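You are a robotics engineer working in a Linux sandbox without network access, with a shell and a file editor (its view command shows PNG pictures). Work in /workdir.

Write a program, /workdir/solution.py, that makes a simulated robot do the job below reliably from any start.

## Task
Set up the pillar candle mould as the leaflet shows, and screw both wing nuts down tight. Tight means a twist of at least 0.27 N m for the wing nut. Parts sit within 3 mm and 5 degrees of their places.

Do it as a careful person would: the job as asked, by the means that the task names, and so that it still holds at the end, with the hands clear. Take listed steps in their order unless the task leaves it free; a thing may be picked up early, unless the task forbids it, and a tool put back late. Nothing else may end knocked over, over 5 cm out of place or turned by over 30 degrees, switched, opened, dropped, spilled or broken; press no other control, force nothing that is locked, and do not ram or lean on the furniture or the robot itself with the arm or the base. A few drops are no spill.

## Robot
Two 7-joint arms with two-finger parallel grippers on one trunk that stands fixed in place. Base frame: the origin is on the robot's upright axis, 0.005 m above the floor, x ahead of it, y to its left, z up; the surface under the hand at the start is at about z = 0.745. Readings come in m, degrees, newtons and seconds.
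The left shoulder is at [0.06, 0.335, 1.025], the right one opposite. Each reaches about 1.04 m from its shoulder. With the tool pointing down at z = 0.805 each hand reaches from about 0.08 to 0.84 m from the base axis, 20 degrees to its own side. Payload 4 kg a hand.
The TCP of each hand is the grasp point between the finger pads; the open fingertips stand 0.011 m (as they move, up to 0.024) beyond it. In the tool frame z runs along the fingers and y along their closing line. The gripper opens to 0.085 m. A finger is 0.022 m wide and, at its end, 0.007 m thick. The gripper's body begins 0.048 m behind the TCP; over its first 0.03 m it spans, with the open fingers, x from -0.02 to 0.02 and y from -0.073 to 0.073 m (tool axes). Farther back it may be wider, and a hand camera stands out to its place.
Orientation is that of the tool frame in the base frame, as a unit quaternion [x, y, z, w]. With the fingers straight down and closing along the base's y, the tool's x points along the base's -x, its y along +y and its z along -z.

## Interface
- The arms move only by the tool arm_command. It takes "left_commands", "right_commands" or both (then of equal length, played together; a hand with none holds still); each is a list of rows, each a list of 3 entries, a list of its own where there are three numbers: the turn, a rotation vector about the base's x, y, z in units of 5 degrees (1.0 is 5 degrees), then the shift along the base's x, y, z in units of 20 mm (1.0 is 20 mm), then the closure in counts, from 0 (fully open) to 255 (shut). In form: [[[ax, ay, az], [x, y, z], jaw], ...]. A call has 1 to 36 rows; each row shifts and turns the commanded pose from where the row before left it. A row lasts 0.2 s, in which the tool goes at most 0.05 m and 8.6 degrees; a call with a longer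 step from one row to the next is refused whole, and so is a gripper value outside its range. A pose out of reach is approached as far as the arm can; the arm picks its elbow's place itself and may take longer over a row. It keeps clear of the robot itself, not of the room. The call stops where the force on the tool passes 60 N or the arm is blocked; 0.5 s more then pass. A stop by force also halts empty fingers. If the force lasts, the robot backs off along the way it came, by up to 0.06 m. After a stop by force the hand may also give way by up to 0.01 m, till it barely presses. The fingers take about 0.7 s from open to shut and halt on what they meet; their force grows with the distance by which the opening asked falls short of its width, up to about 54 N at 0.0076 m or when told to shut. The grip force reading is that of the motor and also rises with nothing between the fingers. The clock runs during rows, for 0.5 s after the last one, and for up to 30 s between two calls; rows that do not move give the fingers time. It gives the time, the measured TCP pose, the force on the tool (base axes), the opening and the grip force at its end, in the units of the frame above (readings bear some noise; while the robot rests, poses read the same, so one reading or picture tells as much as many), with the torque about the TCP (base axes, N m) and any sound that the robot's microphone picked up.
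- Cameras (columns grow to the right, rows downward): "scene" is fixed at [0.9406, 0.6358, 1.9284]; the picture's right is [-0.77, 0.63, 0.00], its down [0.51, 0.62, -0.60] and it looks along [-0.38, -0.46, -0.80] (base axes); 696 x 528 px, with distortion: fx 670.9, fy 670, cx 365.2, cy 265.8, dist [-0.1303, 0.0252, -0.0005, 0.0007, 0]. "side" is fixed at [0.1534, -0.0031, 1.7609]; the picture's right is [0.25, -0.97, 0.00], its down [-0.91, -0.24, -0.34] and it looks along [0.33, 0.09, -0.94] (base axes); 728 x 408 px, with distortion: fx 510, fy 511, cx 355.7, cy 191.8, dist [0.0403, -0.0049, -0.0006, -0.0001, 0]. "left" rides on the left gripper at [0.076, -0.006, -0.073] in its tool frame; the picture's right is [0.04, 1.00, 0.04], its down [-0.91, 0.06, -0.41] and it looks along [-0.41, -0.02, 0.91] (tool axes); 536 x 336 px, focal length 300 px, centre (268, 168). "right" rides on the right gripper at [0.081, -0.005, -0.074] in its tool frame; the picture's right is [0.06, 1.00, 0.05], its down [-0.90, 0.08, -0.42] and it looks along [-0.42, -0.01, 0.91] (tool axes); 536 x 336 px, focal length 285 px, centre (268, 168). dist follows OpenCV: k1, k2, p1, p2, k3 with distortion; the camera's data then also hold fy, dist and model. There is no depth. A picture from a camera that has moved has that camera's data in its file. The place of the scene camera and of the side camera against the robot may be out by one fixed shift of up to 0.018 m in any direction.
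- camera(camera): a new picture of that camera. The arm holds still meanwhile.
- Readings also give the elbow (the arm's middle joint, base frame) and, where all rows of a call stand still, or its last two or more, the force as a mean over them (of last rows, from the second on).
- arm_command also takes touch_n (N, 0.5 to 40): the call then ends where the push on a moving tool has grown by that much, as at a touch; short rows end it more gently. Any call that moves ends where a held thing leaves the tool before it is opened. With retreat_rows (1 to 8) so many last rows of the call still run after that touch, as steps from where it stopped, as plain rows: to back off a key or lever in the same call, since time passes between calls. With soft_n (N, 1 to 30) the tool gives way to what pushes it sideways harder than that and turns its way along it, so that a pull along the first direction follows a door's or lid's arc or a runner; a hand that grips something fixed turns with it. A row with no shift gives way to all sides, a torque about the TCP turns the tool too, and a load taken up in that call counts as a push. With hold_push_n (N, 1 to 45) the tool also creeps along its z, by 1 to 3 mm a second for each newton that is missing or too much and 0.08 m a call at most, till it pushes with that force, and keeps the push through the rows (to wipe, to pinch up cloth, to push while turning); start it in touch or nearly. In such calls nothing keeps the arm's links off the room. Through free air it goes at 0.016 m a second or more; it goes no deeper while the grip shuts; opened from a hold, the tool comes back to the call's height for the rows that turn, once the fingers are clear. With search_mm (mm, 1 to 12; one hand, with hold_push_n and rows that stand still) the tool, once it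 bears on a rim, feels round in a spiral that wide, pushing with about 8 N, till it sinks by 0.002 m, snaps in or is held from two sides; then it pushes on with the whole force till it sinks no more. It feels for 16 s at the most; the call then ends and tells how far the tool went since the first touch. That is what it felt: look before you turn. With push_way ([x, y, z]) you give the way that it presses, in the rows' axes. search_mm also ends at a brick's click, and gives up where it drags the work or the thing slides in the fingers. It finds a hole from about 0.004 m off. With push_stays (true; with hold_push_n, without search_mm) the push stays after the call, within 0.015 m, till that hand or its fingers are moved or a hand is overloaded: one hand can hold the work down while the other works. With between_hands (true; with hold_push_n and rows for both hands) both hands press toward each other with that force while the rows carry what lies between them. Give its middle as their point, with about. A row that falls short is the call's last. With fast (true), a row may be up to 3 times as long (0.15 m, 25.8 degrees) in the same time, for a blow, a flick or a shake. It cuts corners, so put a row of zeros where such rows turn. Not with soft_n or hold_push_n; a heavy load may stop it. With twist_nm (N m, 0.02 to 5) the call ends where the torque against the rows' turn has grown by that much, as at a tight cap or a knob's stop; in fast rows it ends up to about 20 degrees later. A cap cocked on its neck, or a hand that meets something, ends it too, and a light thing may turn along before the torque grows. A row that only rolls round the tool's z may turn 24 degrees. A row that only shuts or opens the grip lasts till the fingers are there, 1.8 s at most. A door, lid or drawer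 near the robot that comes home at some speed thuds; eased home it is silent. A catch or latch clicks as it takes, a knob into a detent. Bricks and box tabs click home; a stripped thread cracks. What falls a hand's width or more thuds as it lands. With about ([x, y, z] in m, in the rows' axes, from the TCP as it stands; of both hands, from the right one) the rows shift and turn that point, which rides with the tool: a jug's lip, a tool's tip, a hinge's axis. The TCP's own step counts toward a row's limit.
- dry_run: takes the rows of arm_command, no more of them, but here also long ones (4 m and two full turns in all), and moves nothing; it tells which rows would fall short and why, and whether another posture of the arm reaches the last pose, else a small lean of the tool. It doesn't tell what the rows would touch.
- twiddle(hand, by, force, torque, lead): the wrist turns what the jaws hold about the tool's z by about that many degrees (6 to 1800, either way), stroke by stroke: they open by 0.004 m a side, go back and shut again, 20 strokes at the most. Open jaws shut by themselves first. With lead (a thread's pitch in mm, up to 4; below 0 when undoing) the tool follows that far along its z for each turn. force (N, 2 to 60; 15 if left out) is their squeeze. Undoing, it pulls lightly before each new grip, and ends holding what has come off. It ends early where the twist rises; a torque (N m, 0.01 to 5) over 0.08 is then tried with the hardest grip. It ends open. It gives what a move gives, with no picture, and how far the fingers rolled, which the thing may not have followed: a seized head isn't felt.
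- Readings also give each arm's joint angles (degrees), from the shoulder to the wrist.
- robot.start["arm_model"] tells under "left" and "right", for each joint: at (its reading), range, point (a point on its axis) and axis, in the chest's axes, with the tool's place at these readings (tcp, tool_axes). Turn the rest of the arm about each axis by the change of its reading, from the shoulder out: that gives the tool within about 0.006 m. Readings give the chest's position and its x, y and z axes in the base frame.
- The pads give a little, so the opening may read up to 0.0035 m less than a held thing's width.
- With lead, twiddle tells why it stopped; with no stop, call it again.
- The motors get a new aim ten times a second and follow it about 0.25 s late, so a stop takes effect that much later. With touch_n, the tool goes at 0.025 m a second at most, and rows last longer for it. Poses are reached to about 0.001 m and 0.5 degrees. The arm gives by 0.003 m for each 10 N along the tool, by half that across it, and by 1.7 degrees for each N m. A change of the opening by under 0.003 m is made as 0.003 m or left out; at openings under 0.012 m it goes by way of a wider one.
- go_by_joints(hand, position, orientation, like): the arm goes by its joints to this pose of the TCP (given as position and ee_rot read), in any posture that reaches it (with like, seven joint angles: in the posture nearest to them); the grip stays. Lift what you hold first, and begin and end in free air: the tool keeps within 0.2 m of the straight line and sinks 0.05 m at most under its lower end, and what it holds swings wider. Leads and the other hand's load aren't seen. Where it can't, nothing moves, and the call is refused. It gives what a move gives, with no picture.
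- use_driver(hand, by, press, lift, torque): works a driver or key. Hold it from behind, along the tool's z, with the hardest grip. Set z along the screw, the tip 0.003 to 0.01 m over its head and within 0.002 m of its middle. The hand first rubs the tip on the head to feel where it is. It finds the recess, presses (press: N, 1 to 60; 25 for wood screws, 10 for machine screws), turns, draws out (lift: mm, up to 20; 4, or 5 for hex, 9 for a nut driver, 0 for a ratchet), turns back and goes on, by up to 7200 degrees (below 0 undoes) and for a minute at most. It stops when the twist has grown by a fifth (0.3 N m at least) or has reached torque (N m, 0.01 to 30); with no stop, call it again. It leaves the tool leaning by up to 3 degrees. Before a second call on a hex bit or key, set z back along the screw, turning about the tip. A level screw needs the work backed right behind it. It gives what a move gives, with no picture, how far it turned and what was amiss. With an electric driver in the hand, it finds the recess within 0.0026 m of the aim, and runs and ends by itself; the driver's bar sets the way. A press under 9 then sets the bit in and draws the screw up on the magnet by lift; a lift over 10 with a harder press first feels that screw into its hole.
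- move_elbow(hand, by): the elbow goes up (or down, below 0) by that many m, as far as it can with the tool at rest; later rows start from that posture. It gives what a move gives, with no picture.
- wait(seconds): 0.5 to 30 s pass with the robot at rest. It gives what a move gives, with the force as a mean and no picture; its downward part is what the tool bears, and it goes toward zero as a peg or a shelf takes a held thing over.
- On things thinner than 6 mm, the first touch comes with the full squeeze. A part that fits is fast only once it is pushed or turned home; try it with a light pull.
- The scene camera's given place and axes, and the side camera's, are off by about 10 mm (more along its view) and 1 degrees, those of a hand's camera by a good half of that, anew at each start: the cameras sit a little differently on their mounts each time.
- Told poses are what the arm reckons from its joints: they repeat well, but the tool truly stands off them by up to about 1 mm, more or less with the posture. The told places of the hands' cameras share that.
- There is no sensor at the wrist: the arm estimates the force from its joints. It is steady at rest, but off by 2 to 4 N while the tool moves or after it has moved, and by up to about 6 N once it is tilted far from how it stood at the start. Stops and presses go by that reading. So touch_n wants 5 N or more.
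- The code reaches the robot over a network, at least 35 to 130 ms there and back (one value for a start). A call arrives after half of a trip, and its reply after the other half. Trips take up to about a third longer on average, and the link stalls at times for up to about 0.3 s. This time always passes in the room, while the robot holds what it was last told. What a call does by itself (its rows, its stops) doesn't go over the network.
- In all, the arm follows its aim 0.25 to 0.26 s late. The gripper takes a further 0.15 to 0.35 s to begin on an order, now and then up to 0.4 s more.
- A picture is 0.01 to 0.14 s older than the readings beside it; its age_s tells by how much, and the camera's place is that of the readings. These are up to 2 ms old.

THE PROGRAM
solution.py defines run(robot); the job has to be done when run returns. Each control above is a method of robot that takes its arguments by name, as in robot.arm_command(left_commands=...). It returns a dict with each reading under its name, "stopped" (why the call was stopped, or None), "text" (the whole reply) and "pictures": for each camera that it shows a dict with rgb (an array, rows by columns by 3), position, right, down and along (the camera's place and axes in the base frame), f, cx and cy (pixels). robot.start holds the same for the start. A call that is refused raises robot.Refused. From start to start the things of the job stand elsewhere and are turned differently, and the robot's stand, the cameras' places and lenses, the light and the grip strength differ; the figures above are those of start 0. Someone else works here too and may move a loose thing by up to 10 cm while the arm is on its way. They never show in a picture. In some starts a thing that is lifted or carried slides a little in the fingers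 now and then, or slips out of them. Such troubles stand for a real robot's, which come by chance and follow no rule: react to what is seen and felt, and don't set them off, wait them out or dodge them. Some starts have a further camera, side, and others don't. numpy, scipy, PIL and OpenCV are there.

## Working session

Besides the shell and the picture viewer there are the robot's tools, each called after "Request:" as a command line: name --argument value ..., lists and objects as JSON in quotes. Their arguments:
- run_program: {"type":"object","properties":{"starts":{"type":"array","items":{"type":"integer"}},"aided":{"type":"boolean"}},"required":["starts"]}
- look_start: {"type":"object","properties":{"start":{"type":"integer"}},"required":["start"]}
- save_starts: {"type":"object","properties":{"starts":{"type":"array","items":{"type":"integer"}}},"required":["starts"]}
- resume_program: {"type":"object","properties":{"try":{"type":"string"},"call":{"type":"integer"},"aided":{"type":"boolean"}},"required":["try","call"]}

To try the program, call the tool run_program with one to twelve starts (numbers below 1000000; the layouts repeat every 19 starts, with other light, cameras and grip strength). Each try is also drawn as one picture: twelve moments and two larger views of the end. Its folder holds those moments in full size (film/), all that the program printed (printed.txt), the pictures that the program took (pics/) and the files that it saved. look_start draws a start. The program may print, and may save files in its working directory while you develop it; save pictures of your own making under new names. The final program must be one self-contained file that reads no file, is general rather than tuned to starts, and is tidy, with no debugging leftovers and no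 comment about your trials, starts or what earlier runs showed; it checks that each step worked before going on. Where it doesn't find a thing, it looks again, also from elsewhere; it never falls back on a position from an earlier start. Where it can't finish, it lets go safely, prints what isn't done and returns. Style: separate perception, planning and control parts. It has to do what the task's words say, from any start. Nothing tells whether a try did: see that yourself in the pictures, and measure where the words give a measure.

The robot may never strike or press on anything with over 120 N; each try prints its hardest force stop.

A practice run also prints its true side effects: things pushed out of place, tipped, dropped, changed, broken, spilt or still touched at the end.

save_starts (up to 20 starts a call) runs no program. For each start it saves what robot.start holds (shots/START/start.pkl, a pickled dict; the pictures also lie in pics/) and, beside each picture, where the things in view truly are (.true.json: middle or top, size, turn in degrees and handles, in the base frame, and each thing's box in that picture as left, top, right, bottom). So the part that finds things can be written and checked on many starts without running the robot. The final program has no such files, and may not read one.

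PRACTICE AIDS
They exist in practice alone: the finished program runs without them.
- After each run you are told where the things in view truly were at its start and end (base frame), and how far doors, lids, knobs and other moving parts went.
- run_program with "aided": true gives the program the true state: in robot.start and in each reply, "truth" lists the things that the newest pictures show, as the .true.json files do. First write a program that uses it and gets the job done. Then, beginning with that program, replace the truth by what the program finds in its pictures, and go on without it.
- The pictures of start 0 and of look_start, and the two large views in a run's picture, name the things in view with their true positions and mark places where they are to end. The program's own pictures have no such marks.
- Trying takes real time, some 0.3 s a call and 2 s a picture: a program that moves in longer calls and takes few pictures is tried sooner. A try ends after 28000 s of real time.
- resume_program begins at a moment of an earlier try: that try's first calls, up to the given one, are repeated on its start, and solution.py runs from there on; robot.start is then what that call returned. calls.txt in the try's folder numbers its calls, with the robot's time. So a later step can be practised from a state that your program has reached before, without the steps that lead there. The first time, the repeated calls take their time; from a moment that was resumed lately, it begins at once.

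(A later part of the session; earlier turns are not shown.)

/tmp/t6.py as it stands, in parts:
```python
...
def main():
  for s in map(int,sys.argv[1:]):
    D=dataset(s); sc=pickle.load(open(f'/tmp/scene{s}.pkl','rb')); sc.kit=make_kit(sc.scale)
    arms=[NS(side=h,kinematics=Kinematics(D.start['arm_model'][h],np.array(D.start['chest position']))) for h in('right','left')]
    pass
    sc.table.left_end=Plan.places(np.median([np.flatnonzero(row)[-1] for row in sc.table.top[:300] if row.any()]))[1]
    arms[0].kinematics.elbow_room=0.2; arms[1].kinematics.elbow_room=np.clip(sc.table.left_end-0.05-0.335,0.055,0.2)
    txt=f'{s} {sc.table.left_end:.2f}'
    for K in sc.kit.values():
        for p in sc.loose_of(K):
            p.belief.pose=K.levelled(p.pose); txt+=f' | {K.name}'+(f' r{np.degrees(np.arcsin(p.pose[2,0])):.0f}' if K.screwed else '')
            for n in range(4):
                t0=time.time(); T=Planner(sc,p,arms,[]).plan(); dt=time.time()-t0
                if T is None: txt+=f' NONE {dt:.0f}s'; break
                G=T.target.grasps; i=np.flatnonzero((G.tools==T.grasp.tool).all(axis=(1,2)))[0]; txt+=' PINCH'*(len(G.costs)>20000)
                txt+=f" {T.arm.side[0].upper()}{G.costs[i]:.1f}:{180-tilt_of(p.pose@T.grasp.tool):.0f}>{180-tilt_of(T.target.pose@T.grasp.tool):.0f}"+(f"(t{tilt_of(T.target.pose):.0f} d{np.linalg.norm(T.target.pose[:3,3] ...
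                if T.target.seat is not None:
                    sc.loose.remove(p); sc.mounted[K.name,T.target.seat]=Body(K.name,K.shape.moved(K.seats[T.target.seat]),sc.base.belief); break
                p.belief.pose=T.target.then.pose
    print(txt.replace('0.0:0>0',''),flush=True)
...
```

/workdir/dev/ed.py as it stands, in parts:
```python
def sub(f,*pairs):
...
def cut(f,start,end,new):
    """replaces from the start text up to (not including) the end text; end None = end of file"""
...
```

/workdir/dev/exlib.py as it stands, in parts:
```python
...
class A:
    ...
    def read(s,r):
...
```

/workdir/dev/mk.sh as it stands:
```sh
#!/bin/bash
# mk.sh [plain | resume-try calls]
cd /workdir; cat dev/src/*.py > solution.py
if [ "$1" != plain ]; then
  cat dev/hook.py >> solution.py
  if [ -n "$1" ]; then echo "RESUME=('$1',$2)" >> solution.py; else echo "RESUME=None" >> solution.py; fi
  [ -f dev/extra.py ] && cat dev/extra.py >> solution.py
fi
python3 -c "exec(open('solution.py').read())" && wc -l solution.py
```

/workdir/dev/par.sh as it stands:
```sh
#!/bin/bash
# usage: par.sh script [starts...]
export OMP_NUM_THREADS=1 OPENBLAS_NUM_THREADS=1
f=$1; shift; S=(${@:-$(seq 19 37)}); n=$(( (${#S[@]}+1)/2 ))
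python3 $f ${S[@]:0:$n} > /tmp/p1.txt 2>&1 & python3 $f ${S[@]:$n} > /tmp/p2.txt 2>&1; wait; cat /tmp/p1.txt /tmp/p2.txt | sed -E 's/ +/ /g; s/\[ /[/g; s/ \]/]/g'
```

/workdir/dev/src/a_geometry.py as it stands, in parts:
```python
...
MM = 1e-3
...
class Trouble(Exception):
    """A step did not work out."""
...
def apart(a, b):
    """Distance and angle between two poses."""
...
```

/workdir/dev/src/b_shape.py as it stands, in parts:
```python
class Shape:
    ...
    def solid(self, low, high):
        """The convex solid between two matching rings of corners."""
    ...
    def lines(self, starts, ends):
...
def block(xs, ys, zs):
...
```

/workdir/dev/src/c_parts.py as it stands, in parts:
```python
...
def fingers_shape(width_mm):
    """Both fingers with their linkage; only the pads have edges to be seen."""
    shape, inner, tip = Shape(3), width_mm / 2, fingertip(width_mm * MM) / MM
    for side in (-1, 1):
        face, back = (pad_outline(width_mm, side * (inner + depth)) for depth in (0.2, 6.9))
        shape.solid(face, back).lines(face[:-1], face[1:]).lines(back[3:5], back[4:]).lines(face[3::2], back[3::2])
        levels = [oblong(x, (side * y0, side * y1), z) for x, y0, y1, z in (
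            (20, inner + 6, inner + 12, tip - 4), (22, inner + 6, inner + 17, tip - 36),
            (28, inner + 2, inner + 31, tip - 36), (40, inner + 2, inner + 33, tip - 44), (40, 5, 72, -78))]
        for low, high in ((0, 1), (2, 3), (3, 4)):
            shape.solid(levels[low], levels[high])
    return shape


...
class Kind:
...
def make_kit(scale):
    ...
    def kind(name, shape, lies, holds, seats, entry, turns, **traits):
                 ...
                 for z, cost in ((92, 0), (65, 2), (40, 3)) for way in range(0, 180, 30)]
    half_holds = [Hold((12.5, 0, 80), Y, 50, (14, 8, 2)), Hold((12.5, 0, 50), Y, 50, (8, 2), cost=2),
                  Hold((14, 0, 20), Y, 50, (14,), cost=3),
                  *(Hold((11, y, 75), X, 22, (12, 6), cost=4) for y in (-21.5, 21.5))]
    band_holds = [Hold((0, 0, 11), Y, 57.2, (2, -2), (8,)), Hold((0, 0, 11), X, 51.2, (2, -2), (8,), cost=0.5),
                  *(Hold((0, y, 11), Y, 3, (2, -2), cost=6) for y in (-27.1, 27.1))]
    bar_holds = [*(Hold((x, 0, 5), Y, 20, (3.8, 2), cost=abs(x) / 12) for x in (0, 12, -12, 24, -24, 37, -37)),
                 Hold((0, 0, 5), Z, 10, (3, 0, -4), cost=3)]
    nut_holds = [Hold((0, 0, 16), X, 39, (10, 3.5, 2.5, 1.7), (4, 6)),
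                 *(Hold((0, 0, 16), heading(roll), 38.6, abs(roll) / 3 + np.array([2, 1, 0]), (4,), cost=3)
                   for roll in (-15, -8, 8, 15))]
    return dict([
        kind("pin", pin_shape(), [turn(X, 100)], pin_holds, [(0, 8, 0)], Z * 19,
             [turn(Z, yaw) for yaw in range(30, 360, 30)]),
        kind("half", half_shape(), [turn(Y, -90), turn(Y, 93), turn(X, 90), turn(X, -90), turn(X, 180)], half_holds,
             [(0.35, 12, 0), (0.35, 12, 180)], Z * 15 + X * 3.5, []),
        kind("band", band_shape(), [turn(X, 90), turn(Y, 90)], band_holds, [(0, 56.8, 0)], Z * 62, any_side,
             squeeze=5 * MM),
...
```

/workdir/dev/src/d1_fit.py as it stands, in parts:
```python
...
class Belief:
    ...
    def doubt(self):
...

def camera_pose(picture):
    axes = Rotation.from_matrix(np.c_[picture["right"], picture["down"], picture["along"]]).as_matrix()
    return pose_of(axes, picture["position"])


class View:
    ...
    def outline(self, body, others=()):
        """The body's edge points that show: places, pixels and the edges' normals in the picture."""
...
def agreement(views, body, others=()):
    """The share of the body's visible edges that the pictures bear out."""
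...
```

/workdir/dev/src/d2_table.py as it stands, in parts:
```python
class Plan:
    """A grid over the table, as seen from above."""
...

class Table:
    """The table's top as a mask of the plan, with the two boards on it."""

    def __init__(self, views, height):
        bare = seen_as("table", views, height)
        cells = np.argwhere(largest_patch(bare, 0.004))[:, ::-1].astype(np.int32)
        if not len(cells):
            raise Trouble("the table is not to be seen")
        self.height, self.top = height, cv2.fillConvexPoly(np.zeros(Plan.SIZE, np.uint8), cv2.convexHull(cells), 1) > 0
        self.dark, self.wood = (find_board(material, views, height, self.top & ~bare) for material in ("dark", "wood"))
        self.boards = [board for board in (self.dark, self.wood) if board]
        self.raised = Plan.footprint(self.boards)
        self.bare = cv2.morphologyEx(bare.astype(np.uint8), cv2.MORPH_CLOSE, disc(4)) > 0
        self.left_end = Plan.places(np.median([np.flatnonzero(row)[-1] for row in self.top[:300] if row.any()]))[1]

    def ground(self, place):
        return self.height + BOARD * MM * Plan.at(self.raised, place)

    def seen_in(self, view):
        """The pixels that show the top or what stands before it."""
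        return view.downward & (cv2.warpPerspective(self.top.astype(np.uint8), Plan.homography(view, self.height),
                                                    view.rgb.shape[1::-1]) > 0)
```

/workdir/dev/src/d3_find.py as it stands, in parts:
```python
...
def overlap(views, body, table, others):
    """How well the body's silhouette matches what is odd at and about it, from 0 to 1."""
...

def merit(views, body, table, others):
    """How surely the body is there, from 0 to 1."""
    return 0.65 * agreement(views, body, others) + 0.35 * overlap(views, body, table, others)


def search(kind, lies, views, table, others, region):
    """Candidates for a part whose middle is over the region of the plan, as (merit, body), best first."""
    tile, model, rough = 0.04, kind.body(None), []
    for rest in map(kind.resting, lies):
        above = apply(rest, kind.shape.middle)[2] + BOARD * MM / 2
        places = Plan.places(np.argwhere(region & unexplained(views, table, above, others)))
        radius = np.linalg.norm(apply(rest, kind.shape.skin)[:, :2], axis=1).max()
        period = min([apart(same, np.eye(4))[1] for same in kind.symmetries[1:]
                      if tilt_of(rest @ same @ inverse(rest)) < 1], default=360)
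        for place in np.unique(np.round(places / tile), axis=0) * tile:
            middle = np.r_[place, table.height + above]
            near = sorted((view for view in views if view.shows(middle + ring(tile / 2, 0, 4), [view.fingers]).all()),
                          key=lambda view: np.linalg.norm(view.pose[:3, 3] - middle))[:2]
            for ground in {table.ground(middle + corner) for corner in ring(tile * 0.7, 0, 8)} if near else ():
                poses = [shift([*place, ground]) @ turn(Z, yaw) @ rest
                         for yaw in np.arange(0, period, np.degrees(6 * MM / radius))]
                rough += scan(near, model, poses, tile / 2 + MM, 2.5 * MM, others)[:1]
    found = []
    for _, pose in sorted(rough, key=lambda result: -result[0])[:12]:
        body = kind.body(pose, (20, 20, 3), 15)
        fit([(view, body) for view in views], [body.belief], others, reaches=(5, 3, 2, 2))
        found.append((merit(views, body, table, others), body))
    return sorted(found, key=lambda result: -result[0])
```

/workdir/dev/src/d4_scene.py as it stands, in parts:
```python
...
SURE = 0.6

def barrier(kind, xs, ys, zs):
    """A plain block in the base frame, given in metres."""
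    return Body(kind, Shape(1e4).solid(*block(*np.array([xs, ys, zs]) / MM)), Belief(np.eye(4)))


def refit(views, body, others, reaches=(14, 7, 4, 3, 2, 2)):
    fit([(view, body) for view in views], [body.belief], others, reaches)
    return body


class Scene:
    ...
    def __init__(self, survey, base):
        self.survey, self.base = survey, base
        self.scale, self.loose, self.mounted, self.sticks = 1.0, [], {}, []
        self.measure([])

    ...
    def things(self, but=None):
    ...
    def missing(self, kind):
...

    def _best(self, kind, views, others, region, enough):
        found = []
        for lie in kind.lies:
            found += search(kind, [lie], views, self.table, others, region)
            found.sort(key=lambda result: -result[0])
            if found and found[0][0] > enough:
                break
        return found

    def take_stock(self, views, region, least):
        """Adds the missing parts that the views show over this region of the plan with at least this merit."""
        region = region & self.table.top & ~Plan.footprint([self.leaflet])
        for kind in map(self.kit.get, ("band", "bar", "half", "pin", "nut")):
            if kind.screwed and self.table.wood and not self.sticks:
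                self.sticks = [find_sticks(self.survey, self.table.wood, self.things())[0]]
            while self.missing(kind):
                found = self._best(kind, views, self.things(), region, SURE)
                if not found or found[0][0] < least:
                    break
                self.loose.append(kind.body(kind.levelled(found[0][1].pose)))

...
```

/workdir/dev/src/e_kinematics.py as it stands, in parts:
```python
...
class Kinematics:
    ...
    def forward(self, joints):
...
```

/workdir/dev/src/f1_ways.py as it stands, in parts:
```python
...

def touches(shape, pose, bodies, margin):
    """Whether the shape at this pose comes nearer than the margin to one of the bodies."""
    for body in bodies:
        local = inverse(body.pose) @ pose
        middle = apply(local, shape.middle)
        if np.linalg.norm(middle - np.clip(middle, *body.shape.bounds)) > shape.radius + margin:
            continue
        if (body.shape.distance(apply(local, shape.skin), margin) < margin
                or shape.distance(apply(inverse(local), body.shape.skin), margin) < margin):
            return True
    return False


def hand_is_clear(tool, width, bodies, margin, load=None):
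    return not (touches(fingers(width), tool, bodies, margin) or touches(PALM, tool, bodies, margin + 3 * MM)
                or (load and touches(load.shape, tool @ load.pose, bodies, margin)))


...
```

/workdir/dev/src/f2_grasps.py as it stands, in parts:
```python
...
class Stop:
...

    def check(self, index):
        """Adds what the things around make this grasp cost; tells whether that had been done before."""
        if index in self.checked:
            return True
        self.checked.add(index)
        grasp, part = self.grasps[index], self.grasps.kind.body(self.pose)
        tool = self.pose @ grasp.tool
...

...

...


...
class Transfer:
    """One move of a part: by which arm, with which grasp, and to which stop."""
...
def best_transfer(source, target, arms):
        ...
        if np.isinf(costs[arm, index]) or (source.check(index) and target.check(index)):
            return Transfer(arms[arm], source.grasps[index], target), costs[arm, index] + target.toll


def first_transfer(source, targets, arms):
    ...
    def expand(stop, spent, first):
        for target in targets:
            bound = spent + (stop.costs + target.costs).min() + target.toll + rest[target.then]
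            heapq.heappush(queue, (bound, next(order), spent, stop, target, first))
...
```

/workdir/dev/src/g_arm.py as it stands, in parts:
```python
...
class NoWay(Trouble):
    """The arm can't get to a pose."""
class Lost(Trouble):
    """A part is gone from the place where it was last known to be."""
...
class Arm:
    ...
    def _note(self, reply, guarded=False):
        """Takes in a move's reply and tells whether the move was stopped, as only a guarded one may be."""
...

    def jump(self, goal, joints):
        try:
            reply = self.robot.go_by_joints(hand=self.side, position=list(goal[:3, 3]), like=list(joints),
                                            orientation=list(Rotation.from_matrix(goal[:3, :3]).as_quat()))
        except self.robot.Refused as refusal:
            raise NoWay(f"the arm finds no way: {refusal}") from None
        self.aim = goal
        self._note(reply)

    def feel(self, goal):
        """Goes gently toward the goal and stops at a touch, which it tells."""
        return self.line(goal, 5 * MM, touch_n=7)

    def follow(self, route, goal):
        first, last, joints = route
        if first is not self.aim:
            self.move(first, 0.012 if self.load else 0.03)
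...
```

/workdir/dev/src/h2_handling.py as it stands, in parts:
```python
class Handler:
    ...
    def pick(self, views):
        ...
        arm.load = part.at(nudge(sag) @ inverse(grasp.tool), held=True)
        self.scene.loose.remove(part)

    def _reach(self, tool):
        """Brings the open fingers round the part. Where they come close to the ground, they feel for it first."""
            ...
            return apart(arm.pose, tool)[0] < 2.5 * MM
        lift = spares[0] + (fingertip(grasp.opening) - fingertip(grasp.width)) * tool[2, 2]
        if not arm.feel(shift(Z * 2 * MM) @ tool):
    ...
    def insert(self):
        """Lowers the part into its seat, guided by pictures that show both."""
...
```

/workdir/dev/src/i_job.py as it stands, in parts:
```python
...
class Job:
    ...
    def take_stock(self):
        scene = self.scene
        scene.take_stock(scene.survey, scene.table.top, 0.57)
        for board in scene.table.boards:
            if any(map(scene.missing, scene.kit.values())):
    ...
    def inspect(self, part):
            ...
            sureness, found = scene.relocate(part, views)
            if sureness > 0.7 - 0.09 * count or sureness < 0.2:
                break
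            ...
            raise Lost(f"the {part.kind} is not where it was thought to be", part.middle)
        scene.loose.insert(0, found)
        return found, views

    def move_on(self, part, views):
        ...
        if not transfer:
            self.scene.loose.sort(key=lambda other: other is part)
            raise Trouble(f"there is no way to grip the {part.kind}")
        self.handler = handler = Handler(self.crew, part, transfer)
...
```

```bash
cd /workdir/dev && python3 - <<'E'
from ed import *
sub('c_p','''        shape.solid(face, back).lines(face[:-1], face[1:]).lines(back[3:5], back[4:]).lines(face[3::2], back[3::2])
''','''        shape.lines(face[:-1], face[1:]).lines(back[3:5], back[4:]).lines(face[3::2], back[3::2])
        shape.solid(*block(22, (face[0, 1], back[0, 1]), (tip - 37.5, tip)))
''','(10, 3.5, 2.5, 1.7), (4, 6)),','(10, 3.5, 2.7, 2, 1.3), (4, 6.5, 8)),','np.array([2, 1, 0]), (4,), cost=3)','np.array([2, 1, 0]), (7,), cost=3)')
sub('h2','''        lift = spares[0] + (fingertip''','''        lift = spares[0] - 0.9 * MM + (fingertip''')
cut('g_a','    def jump(self','    def feel(','''    def jump(self, goal, joints):
        """Goes by the joints to a posture; a wide move that is refused is made in two halves."""
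        try:
            reply = self.robot.go_by_joints(hand=self.side, position=list(goal[:3, 3]), like=list(joints),
                                            orientation=list(Rotation.from_matrix(goal[:3, :3]).as_quat()))
        except self.robot.Refused as refusal:
            if abs(joints - self.joints).max() < 50:
                raise NoWay(f"the arm finds no way: {refusal}") from None
            halfway = (joints + self.joints) / 2
            self.jump(self.kinematics.forward(halfway), halfway)
            self.jump(goal, joints)
        else:
            self.aim = goal
            self._note(reply)

''')
# touches moves next to Body
s=open('src/f1_ways.py').read(); i=s.index('def touches('); j=s.index('def hand_is_clear'); t=s[i:j]; open('src/f1_ways.py','w').write(s[:i]+s[j:])
sub('d1','def camera_pose(picture):',t+'def camera_pose(picture):')
cut('d3','def merit(','def search(','''def plausible(views, body, table, others):
    """Whether the body rests on something, is not sunk into anything and is not mostly hidden."""
    solids = [table.slab, *table.boards, *others]
    shown, whole = (sum(len(view.outline(body, hiding)[0]) for view in views) for hiding in (others, ()))
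    return (shown > 0.4 * whole and touches(body.shape, body.pose, solids, 6 * MM)
            and not touches(body.shape, body.pose, solids, -5 * MM))


def merit(views, body, table, others):
    """How surely the body is there, from 0 to 1."""
    evidence = 0.7 * agreement(views, body, others) + 0.3 * overlap(views, body, table, others)
    return evidence if plausible(views, body, table, others) else evidence / 2


''')
s=open('src/d4_scene.py').read(); i=s.index('def barrier('); j=s.index('def refit'); t=s[i:j]; open('src/d4_scene.py','w').write(s[:i]+s[j:])
sub('d2','class Table:',t+'class Table:','''        self.raised = ''','''        self.slab = barrier("table", (-1, 2), (-2, 2), (0, height))
        self.raised = ''')
sub('d4','''        self.scale, self.loose, self.mounted, self.sticks = 1.0, [], {}, []
''','''        self.scale, self.loose, self.mounted, self.sticks, self.doubted = 1.0, [], {}, [], []
''','''            while self.missing(kind):
                found = self._best(kind, views, self.things(), region, SURE)
''','''            while self.missing(kind):
                found = self._best(kind, views, self.things(), region, SURE, self.doubted)
''','''    def _best(self, kind, views, others, region, enough):
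        found = []
        for lie in kind.lies:
            found += search(kind, [lie], views, self.table, others, region)
''','''    def doubt(self, part):
        """Forgets a loose part; what shows in its place counts for less from now on."""
        self.loose.remove(part)
        self.doubted.append(part.middle)

    def _best(self, kind, views, others, region, enough, doubted=()):
        found = []
        for lie in kind.lies:
            found += [(value - sum(0.1 for place in doubted if np.linalg.norm(place - body.middle) < 0.03), body)
                      for value, body in search(kind, [lie], views, self.table, others, region)]
''')
sub('i_j','''        scene.take_stock(scene.survey, scene.table.top, 0.57)
''','''        by_the_boards = ndimage.distance_transform_edt(~scene.table.raised) * Plan.STEP < 0.12
        scene.take_stock(scene.survey, by_the_boards, 0.57)
''','''        scene.loose.remove(part)
        if sureness < 0.34:
''','''        if sureness < 0.42:
            scene.doubt(part)
''','''        scene.loose.insert(0, found)
''','''        scene.loose[scene.loose.index(part)] = found
''','0.7 - 0.09 * count','0.7 - 0.07 * count','''            self.scene.loose.sort(key=lambda other: other is part)
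            raise Trouble(f"there is no way to grip the {part.kind}")''','''            self.scene.doubt(part)
            raise Lost(f"there is no way to grip the {part.kind}", part.middle)''')
sub('f2','''            return Transfer(arms[arm], source.grasps[index], target), costs[arm, index] + target.toll
''','''            return Transfer(arms[arm], source.grasps[index], target), costs[arm, index] + target.toll_from(source)
''','.min() + target.toll + rest','.min() + target.toll_from(stop) + rest','''    def check(self, index):''','''    def toll_from(self, source):
        return self.toll + apart(source.pose, self.pose)[1] / 120 * (self.seat is None)

    def check(self, index):''')
E
cd ..; dev/mk.sh; sed -i "s/txt+=f\" {T.arm.side\[0\].upper()}{G.costs\[i\]:.1f}/txt+=f\" {T.arm.side[0].upper()}{G.costs[i]:.1f}/; s/' PINCH'\*(len(G.costs)>20000)/' PINCH'*G.rough/" /tmp/t6.py; time dev/par.sh /tmp/t6.py | sed -E 's/ \| pin.*\| bar/ bar/' | cut -c1-200
```

```text
2287 solution.py
19 0.58 bar R1.0:0>0 | nut r1 R1.5:23>6(t114 d54 6s) R2.0:39>49(t26 d5 3s) R | nut r-5 R1.5:11>2(t114 d107 5s) R2.0:32>57(t26 d5 3s) R
20 0.52 bar R1.0:0>0 | nut r-0 R2.8:24>64(t26 d64 3s) R | nut r1 R3.0:47>42(t26 d4 3s) R
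21 0.75 bar R1.0:0>0 | nut r-0 R4.0:28>57(t26 d30 4s) L | nut r0 R4.8:23>64(t26 d26 4s) R
22 0.48 bar R1.0:0>0 | nut r-1 R4.0:41>49(t26 d19 4s) R | nut r11 R2.0:11>14(t114 d66 4s) R2.0:39>49(t26 d41 3s) R
23 0.59 bar R2.0:7>0 | nut r0 R3.0:46>42(t26 d36 4s) R | nut r-17 PINCH R0.5:2>2(t93 d62 6s) R4.9:40>39(t14 d6 3s) R
24 0.73 bar L3.0:15>15 | nut r1 R5.0:32>57(t26 d5 3s) L | nut r0 R2.0:39>49(t26 d229 3s) L
25 0.63 bar R1.0:0>0 | nut r0 R2.0:22>49(t26 d27 3s) R | nut r-21 L4.8:21>36(t114 d89 4s) L2.0:39>49(t26 d69 4s) L
26 0.54 bar R1.0:0>0 | nut r-22 PINCH R1.0:6>6(t87 d96 9s) R5.9:35>39(t14 d7 4s) R | nut r22 PINCH R1.0:1>1(t88 d59 5s) R5.9:36>39(t14 d7 4s) R
27 0.48 bar R1.0:0>0 | nut r-1 R2.8:23>64(t26 d68 4s) R | nut r-1 L2.0:61>38(t14 d96 4s) R
28 0.71 bar R1.0:0>0 | nut r0 R2.0:38>49(t26 d19 4s) R | nut r-0 R2.8:30>57(t26 d3 4s) L
29 0.54 bar R3.0:6>0 | nut r-0 R4.0:39>49(t26 d30 3s) R | nut r18 R2.8:18>29(t114 d113 5s) L2.0:47>42(t26 d6 3s) R
30 0.47 bar R3.0:5>0 | nut r-1 R5.0:39>49(t26 d5 4s) R | nut r8 R1.8:38>38(t14 d10 3s) R
31 0.55 bar R1.0:5>0 | nut r-0 R1.8:30>42(t26 d79 3s) R | nut r-1 R3.0:31>57(t26 d76 3s) R
32 0.47 bar R1.0:0>0 | nut r-0 R3.0:31>57(t26 d98 4s) R | nut r-1 R5.0:39>49(t26 d60 4s) R
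33 0.68 bar R1.0:0>0 | nut r0 L2.8:2>2(t114 d116 5s) L2.0:47>42(t26 d11 3s) R | nut r-1 PINCH L0.0:3>3(t98 d84 4s) R1.8:45>38(t14 d6 4s) L
34 0.57 bar R1.0:0>0 | nut r-0 R2.0:45>42(t26 d94 4s) R | nut r-3 R3.0:37>57(t26 d97 4s) L
35 0.52 bar R1.0:0>0 | nut r-0 R5.0:32>57(t26 d98 3s) R | nut r0 R5.0:25>64(t26 d5 3s) R
36 0.54 bar R1.0:0>0 | nut r-0 R1.0:0>0(t0 d71 3s) R | nut r14 R4.9:14>57(t26 d72 4s) R
37 0.58 bar R1.0:0>0 | nut r1 R5.0:39>49(t26 d2 4s) R | nut r-22 PINCH R0.5:4>4(t88 d66 5s) R5.9:43>31(t14 d7 4s) R
real	2m20.278s
user	3m57.588s
sys	0m0.994s
```

```bash
cd /workdir && ls dev dev/src runs | head -100 && wc -l dev/src/*.py && cat dev/mk.sh && cat dev/smoke.py
```

```text
dev:
cal
calls.py
dims.json
dims.py
ed.py
ex1.py
ex2.py
ex3.py
ex4.py
exlib.py
gather.py
gather2.py
hook.py
lib0.py
load.py
mk.sh
mont.py
ortho.py
par.sh
replay.py
smoke.py
src
strokes.sh
truth.py
truthlib.py

dev/src:
a_geometry.py
b_shape.py
c_parts.py
d1_fit.py
d2_table.py
d3_find.py
d4_scene.py
e_kinematics.py
f1_ways.py
f2_grasps.py
g_arm.py
h1_crew.py
h2_handling.py
i_job.py

runs:
003_start12
004_start14
005_start23
005_start27
006_start23
006_start27
007_start1
008_start20
008_start21
009_start20
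010_start20
011_start20
012_start20
013_start20
014_start20
015_start20
016_start20
017_start20
018_start19
018_start26
019_start20
019_start21
019_start22
019_start23
019_start24
019_start25
019_start27
019_start28
019_start29
020_start30
020_start31
020_start32
020_start33
020_start34
020_start35
020_start36
020_start37
021_start20
021_start23
022_start21
022_start23
022_start24
022_start26
022_start36
022_start37
023_start21
023_start23
023_start24
023_start26
023_start36
023_start37
024_start24
    92 dev/src/a_geometry.py
   137 dev/src/b_shape.py
   209 dev/src/c_parts.py
   259 dev/src/d1_fit.py
   127 dev/src/d2_table.py
   164 dev/src/d3_find.py
   175 dev/src/d4_scene.py
    95 dev/src/e_kinematics.py
    84 dev/src/f1_ways.py
   223 dev/src/f2_grasps.py
   144 dev/src/g_arm.py
   105 dev/src/h1_crew.py
   215 dev/src/h2_handling.py
   148 dev/src/i_job.py
  2177 total
#!/bin/bash
# mk.sh [plain | resume-try calls]
cd /workdir; cat dev/src/*.py > solution.py
if [ "$1" != plain ]; then
  cat dev/hook.py >> solution.py
  if [ -n "$1" ]; then echo "RESUME=('$1',$2)" >> solution.py; else echo "RESUME=None" >> solution.py; fi
  [ -f dev/extra.py ] && cat dev/extra.py >> solution.py
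fi
python3 -c "exec(open('solution.py').read())" && wc -l solution.py
"""smoke.py RUN: plays a try's replies to the current solution.py until they diverge"""
import sys,os,pickle,shutil
sys.modules['sol']=type(sys)('sol'); G=sys.modules['sol'].__dict__
exec(compile(open('/workdir/solution.py').read(),'/workdir/solution.py','exec'),G)
d=pickle.load(open('/workdir/runs/'+sys.argv[1]+'/tape.pkl','rb'))
class End(BaseException): pass
class Dummy:
    class Refused(Exception): pass
    start=d['start']
    def __getattr__(s,n): raise End
shutil.rmtree('/tmp/ov',ignore_errors=True); G['OUT']='/tmp/ov'; G['End']=End; os.makedirs('/tmp/ov')
if len(sys.argv)>2: exec(open(sys.argv[2]).read(),G)
try: G['plain_run'](G['Tape'](Dummy(),d['rec'],d['start']))
except (End,AssertionError) as e: print('end',G['NOW']['n'],e)
```

```bash
cd /workdir && cat dev/src/i_job.py dev/src/h2_handling.py
```

```text
# ======================================================================
# The job
# ======================================================================

class Hopeless(Exception):
    """Trying again will not help."""


class Job:
    """Looks at the next part, moves it one step toward its seat and looks again, till all is in place."""

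    def __init__(self, crew):
        self.crew, self.scene = crew, crew.get_bearings()
        self.clues, self.shunned, self.tight = [], [], set()
        self.handler = self.screwing = None

    def undone(self):
        steps = [f"placing a {kind.name}" for kind in self.scene.kit.values() for _ in self.scene.free_seats(kind)]
        return steps + ["tightening a nut"] * (2 - len(self.tight))

    def work(self):
        setbacks, step = 0, self.take_stock
        while self.undone():
            try:
                step()
                step = self.advance
            except Trouble as trouble:
                print(f"Setback: {trouble}.")
                setbacks, step = setbacks + 1, self.free_hand
                if isinstance(trouble, Lost):
                    self.clues.append(trouble.place)
            if setbacks > 25 or len(self.shunned) > 90:
                raise Hopeless("too many tries have failed")

    def take_stock(self):
        scene = self.scene
        by_the_boards = ndimage.distance_transform_edt(~scene.table.raised) * Plan.STEP < 0.12
        scene.take_stock(scene.survey, by_the_boards, 0.57)
        for board in scene.table.boards:
            if any(map(scene.missing, scene.kit.values())):
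                self.look_around(board.middle)

    def advance(self):
        scene = self.scene
        if self.screwing and ("nut", self.screwing.seat) in scene.mounted:
            self.screwing.finish()
            self.tight.add(self.screwing.seat)
            self.screwing = None
            print("A wing nut is tight.")
            self.free_hand()
            return
        kind = next(kind for kind in scene.kit.values() if scene.free_seats(kind))
        if scene.missing(kind):
            self.hunt(kind)
        if not scene.loose_of(kind):
            raise Hopeless(f"no {kind.name} is to be found")
        part, views = self.inspect(scene.loose_of(kind)[0])
        if part:
            self.move_on(part, views)
        else:
            print(f"A {kind.name} is in its seat.")

    def look_around(self, place):
        views = self.crew.look_over(np.r_[place[:2], self.scene.table.height + 0.02], 2)
        self.scene.take_stock(views, Plan.around(place, 0.22), 0.52)
        return views

    def hunt(self, kind):
        """Looks over more and more of the table till the parts of this kind have turned up."""
        scene, seen = self.scene, []
        places = [*self.clues[-1:], *(board.middle for board in scene.table.boards), scene.base.middle]
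        grid = [place for place in lattice(0.6, 0.24) + [0.42, 0] if place[0] < 0.8 and Plan.at(scene.table.top, place)]
        for place in places + sorted(grid, key=lambda place: np.linalg.norm(place - places[0][:2])):
            with contextlib.suppress(NoWay):
                seen.append((self.look_around(place), Plan.around(place, 0.22)))
            if not scene.missing(kind):
                return
        for views, region in seen:
            scene.take_stock(views, region, 0.4)

    def inspect(self, part):
        """Looks closely at a part. Gives it as it lies, or None if it is in its seat, and the views."""
        scene, views = self.scene, []
        marks = apply(part.pose, part.shape.skin[::len(part.shape.skin) // 25])
        for count in range(1, 5):
            views.append(self.crew.look_at(part.middle, 0.12 + part.shape.radius, 27, views, marks=marks))
            if count == 1:
                continue
            if np.linalg.norm(part.middle - scene.base.middle) < 0.1:
                if scene.follow_mould(views) and scene.check_seat(part, views):
                    return None, views
            sureness, found = scene.relocate(part, views)
            if sureness > 0.7 - 0.07 * count or sureness < 0.2:
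                break
        if sureness < 0.42:
            scene.doubt(part)
            raise Lost(f"the {part.kind} is not where it was thought to be", part.middle)
        scene.loose[scene.loose.index(part)] = found
        return found, views

    def move_on(self, part, views):
        """Brings the part into its seat, or to a place and attitude from which it can get there."""
        transfer = Planner(self.scene, part, self.crew.arms, self.shunned).plan()
        if not transfer:
            self.scene.doubt(part)
            raise Lost(f"there is no way to grip the {part.kind}", part.middle)
        self.handler = handler = Handler(self.crew, part, transfer)
        target = transfer.target
        self.shunned.append(part.pose @ transfer.grasp.tool)
        handler.pick(views)
        try:
            if target.seat is None:
                handler.set_down(target.pose, target.then.pose)
                return
            handler.insert()
        except NoWay:
            self.shunned.append(target.pose @ transfer.grasp.tool)
            raise
        if handler.kind.screwed:
            self.screwing = Screwing(self.crew, transfer.arm, target.seat)
            self.screwing.catch()
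        else:
            handler.let_go()

    def free_hand(self):
        """Gets the hand empty, open and clear of the table."""
        arm = self.crew.active
        if arm.load:
            self.handler.put_back()
        elif arm.opening < WIDE_OPEN - MM:
            self.handler.let_go()
        else:
            self.crew.rise(arm, CLEAR)


def run(robot):
    crew, job = Crew(robot), None
    try:
        job = Job(crew)
        job.work()
    except (Trouble, Hopeless) as trouble:
        print(f"Giving up: {trouble}.")
    with contextlib.suppress(Trouble):
        if job:
            job.free_hand()
        crew.use(None)
    undone = job.undone() if job else ["the whole job"]
    print("Not done: " + ", ".join(undone) + "." if undone else "The mould is set up and both wing nuts are tight.")
class Handler:
    """Picks one part up with one arm, and puts it down or into its seat."""

    def __init__(self, crew, part, transfer):
        self.crew, self.scene, self.part, self.kind = crew, crew.scene, part, crew.scene.kit[part.kind]
        self.arm, self.grasp, self.target = transfer.arm, transfer.grasp, transfer.target

    def pick(self, views):
        arm, grasp, part = self.arm, self.grasp, self.part
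        back = shift(-Z * grasp.standoff)
        self.crew.use(arm)
        arm.set_opening(grasp.opening)
        self.crew.travel(arm, part.pose @ grasp.tool @ back)
        if not self.scene.confirm(part, arm.look(), views):
            raise Trouble(f"the {part.kind} is no longer where it was")
        tool, arm.aim = part.pose @ grasp.tool, arm.pose
        arm.feel(tool @ back)
        if self._reach(tool):
            arm.set_opening(grasp.width - self.kind.squeeze)
        if not (arm.opening < grasp.width and grasp.fits(arm.width)):
            self.let_go()
            raise Trouble(f"the fingers did not get the {part.kind}")
        sag = twist_of(inverse(arm.pose) @ tool) * [1, 0, 1, 0, 1, 0]
        arm.load = part.at(nudge(sag) @ inverse(grasp.tool), held=True)
        self.scene.loose.remove(part)

    def _reach(self, tool):
        """Brings the open fingers round the part. Where they come close to the ground, they feel for it first."""
        arm, grasp = self.arm, self.grasp
        grounds = [body for body in self.scene.obstacles() if body.kind in GROUNDS]
        spares = [spare for spare in np.arange(0.25, 2.6, 0.25) * MM
                  if touches(fingers(grasp.width), shift(-Z * spare) @ tool, grounds, 0)]
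        if not spares:
            arm.feel(tool)
            return apart(arm.pose, tool)[0] < 2.5 * MM
        lift = spares[0] - 0.9 * MM + (fingertip(grasp.opening) - fingertip(grasp.width)) * tool[2, 2]
        if not arm.feel(shift(Z * 2 * MM) @ tool):
            arm.feel(shift(-Z * (lift + 4 * MM)) @ tool)
        if arm.pose[2, 3] + lift > tool[2, 3] + 3 * MM:
            return False
        arm.line(shift(Z * (arm.pose[2, 3] + lift - tool[2, 3])) @ tool)
        return True

    def set_down(self, pose, rest):
        """Lowers the part to about this pose till it stands on something, and lets go for it to come to rest."""
        tool = pose @ inverse(self.arm.load.pose)
        self.crew.travel(self.arm, shift(Z * 0.015) @ tool)
        self.arm.feel(shift(-Z * 4 * MM) @ tool)
        self.let_go(rest)

    def put_back(self):
        """Returns the part to where it lay or, if there is no way, lowers it where it is."""
        try:
            self.set_down(self.part.pose, self.part.pose)
        except NoWay:
            self.arm.feel(shift(Z * (self.scene.table.height - self.arm.aim[2, 3])) @ self.arm.aim)
            self.let_go()

    def insert(self):
        """Lowers the part into its seat, guided by pictures that show both."""
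        arm, kind, scene = self.arm, self.kind, self.scene
        seat = inverse(scene.base.pose) @ self.target.pose
        entry = kind.seats[self.target.seat][:3, :3] @ kind.entry

        def tool(offset):
            return scene.base.pose @ shift(offset) @ seat @ inverse(arm.load.pose)

        def home():
            return arm.pose[2, 3] < tool(Z * (5 if kind.screwed else 2.8) * MM)[2, 3]

        if kind.screwed:
            seat = seat @ turn(Z, arm.kinematics.roll_of(tool(entry)) + STROKE_END)
        self.crew.travel(arm, tool(entry))
        missed = False
        for _ in range(5):
            self._look()
            distance, angle = apart(arm.pose, tool(entry))
            if distance > 5 * MM or angle > 5:
                self.crew.travel(arm, tool(entry))
                continue
            arm.aim = arm.pose
            arm.move(tool(entry * Z), 4 * MM)
            arm.feel(tool(-Z * 4 * MM))
            if missed and not home() and not kind.screwed:
                arm.grope()
                arm.feel(shift(Z * (tool(-Z * 4 * MM)[2, 3] - arm.aim[2, 3])) @ arm.aim)
            if home():
                return
            missed = True
            arm.line(shift(Z * (tool(entry)[2, 3] - arm.aim[2, 3])) @ arm.aim, 0.01)
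        raise Trouble(f"the {kind.name} does not go into its seat")

    def _look(self):
        arm, scene = self.arm, self.scene
        view = arm.look()
        arm.load = scene.follow_load(view, arm.load)
        if not (scene.follow_mould([view], [arm.load])
                or scene.follow_mould(self.crew.look_over(scene.base.middle, 2, arms=[arm]), [arm.load])):
            raise Trouble("the mould is not where it was")

    def let_go(self, rest=None):
        """Opens and withdraws the fingers; what they held counts as loose until it has been looked at."""
        arm = self.arm
        if arm.load:
            self.scene.loose.insert(0, self.part.at(arm.pose @ arm.load.pose if rest is None else rest))
            arm.load = None
        arm.ease()
        arm.set_opening(self.grasp.opening)
        arm.line(arm.aim @ shift(-Z * self.grasp.standoff), 0.012)
        self.crew.rise(arm, CLEAR)
        arm.set_opening(WIDE_OPEN)


STROKE_END, ROLL_LIMIT = 90, 160
TIGHT, TWIST_NOISE = 0.27, 0.11
FIRM_PUSH = 36


class Screwing:
    """Screws one wing nut down by half turns.

    The pads grip the wings' flat sides and the fingertips push on the hub, so that the loose base stays put.
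    """

    def __init__(self, crew, arm, seat):
        self.crew, self.scene, self.kind, self.arm, self.seat = crew, crew.scene, crew.scene.kit["nut"], arm, seat
        mm = self.scene.scale * MM
        self.hold, self.opening = shift(Z * (13 * mm + fingertip(3 * mm))) @ DOWN, 39 * mm + 2 * GAP
        self.lead, self.thread_left = PITCH * mm / 360, (THREAD_TOP - BAR_TOP) * mm
        self.nut, self.idle_twists, self.seated = arm.pose @ arm.load.pose, [], False

    def catch(self):
        """Starts the thread of the nut, which the fingers have just set on the stud."""
        arm = self.arm
        held, arm.load = arm.load.pose, None
        self._note_nut(self.nut)
        arm.ease()
        arm.spin(STROKE_END - arm.roll, 15, hold_push_n=5)
        arm.aim = arm.pose
        self.idle_twists.append(arm.torque[2])
        self._note_nut(arm.pose @ held)
        arm.set_opening(self.opening)

    def finish(self):
        arm = self.arm
        if arm.opening == WIDE_OPEN:
            self.crew.use(arm)
            arm.set_opening(self.opening)
            self.crew.travel(arm, shift(Z * 0.025) @ self._wound_back() @ self.hold)
        for _ in range(26):
            self._grip()
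            start = arm.roll
            self.seated = self.seated or self._run_down()
            tight = self.seated and self._tighten()
            self.thread_left -= (arm.roll - start) * self.lead
            self._note_nut(shift(-Z * (arm.roll - start) * self.lead) @ self.nut @ turn(Z, start - arm.roll))
            arm.ease()
            arm.set_opening(self.opening)
            if tight:
                return
        raise Trouble("the wing nut does not get tight")

    def _note_nut(self, pose):
        self.nut = pose
        self.scene.mount(self.kind, self.seat, pose)

    def _wound_back(self):
        """Of the nut's two like poses the one that leaves the hand the longer stroke."""
        return min((self.nut @ same for same in self.kind.symmetries),
                   key=lambda nut: (self.arm.kinematics.roll_of(nut @ self.hold) + ROLL_LIMIT - 15) % 360)

    def _grip(self):
        """Turns the open fingers back, centres them on the nut by a picture and shuts them on its wings."""
        arm, scene, nut = self.arm, self.scene, self._wound_back()
        arm.spin(arm.kinematics.roll_of(nut @ self.hold) - arm.roll, 22.5)
        view = arm.look()
        scene.follow_mould([view])
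        self.nut = scene.follow_nut(view, self.seat, nut)
        for lift in (0, 2, 4):
            arm.aim = arm.pose
            arm.feel(shift(Z * lift * MM) @ self.nut @ self.hold)
            arm.set_opening(0)
            if MM < arm.width < 7 * MM:
                return
            arm.set_opening(self.opening)
        del scene.mounted["nut", self.seat]
        raise Lost("the wing nut is not on its stud", self.nut[:3, 3])

    def _run_down(self):
        """Turns the nut on by one stroke, slowly once it nears the bar; tells whether it met a twist."""
        arm = self.arm
        near = min(self.nut[2, 3] - self.scene.bar_top(), self.thread_left) < 2 * MM
        arm.press(FIRM_PUSH if near else 12)
        degrees = min(180, STROKE_END - arm.roll)
        if arm.spin(degrees, 8 if near else 20, degrees * self.lead, twist_nm=0.3):
            return True
        self.idle_twists.append(arm.torque[2])
        return False

    def _tighten(self):
        """Turns on in small steps; tells whether the twist came to be over the one asked for beyond doubt."""
        arm, twists = self.arm, []
        arm.press(FIRM_PUSH)
        while self.seated and arm.roll < ROLL_LIMIT:
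            arm.spin(4, 2)
            twists.append(arm.torque[2] - np.median(self.idle_twists))
            if any(np.mean(twists[-count:]) > TIGHT + 3 * TWIST_NOISE / np.sqrt(count)
                   for count in range(3, len(twists) + 1)):
                return True
            self.seated = len(twists) < 6 or np.mean(twists[-4:]) > 0.15
            if self.seated and len(twists) == 9:
                arm.press(12)
        return False
```

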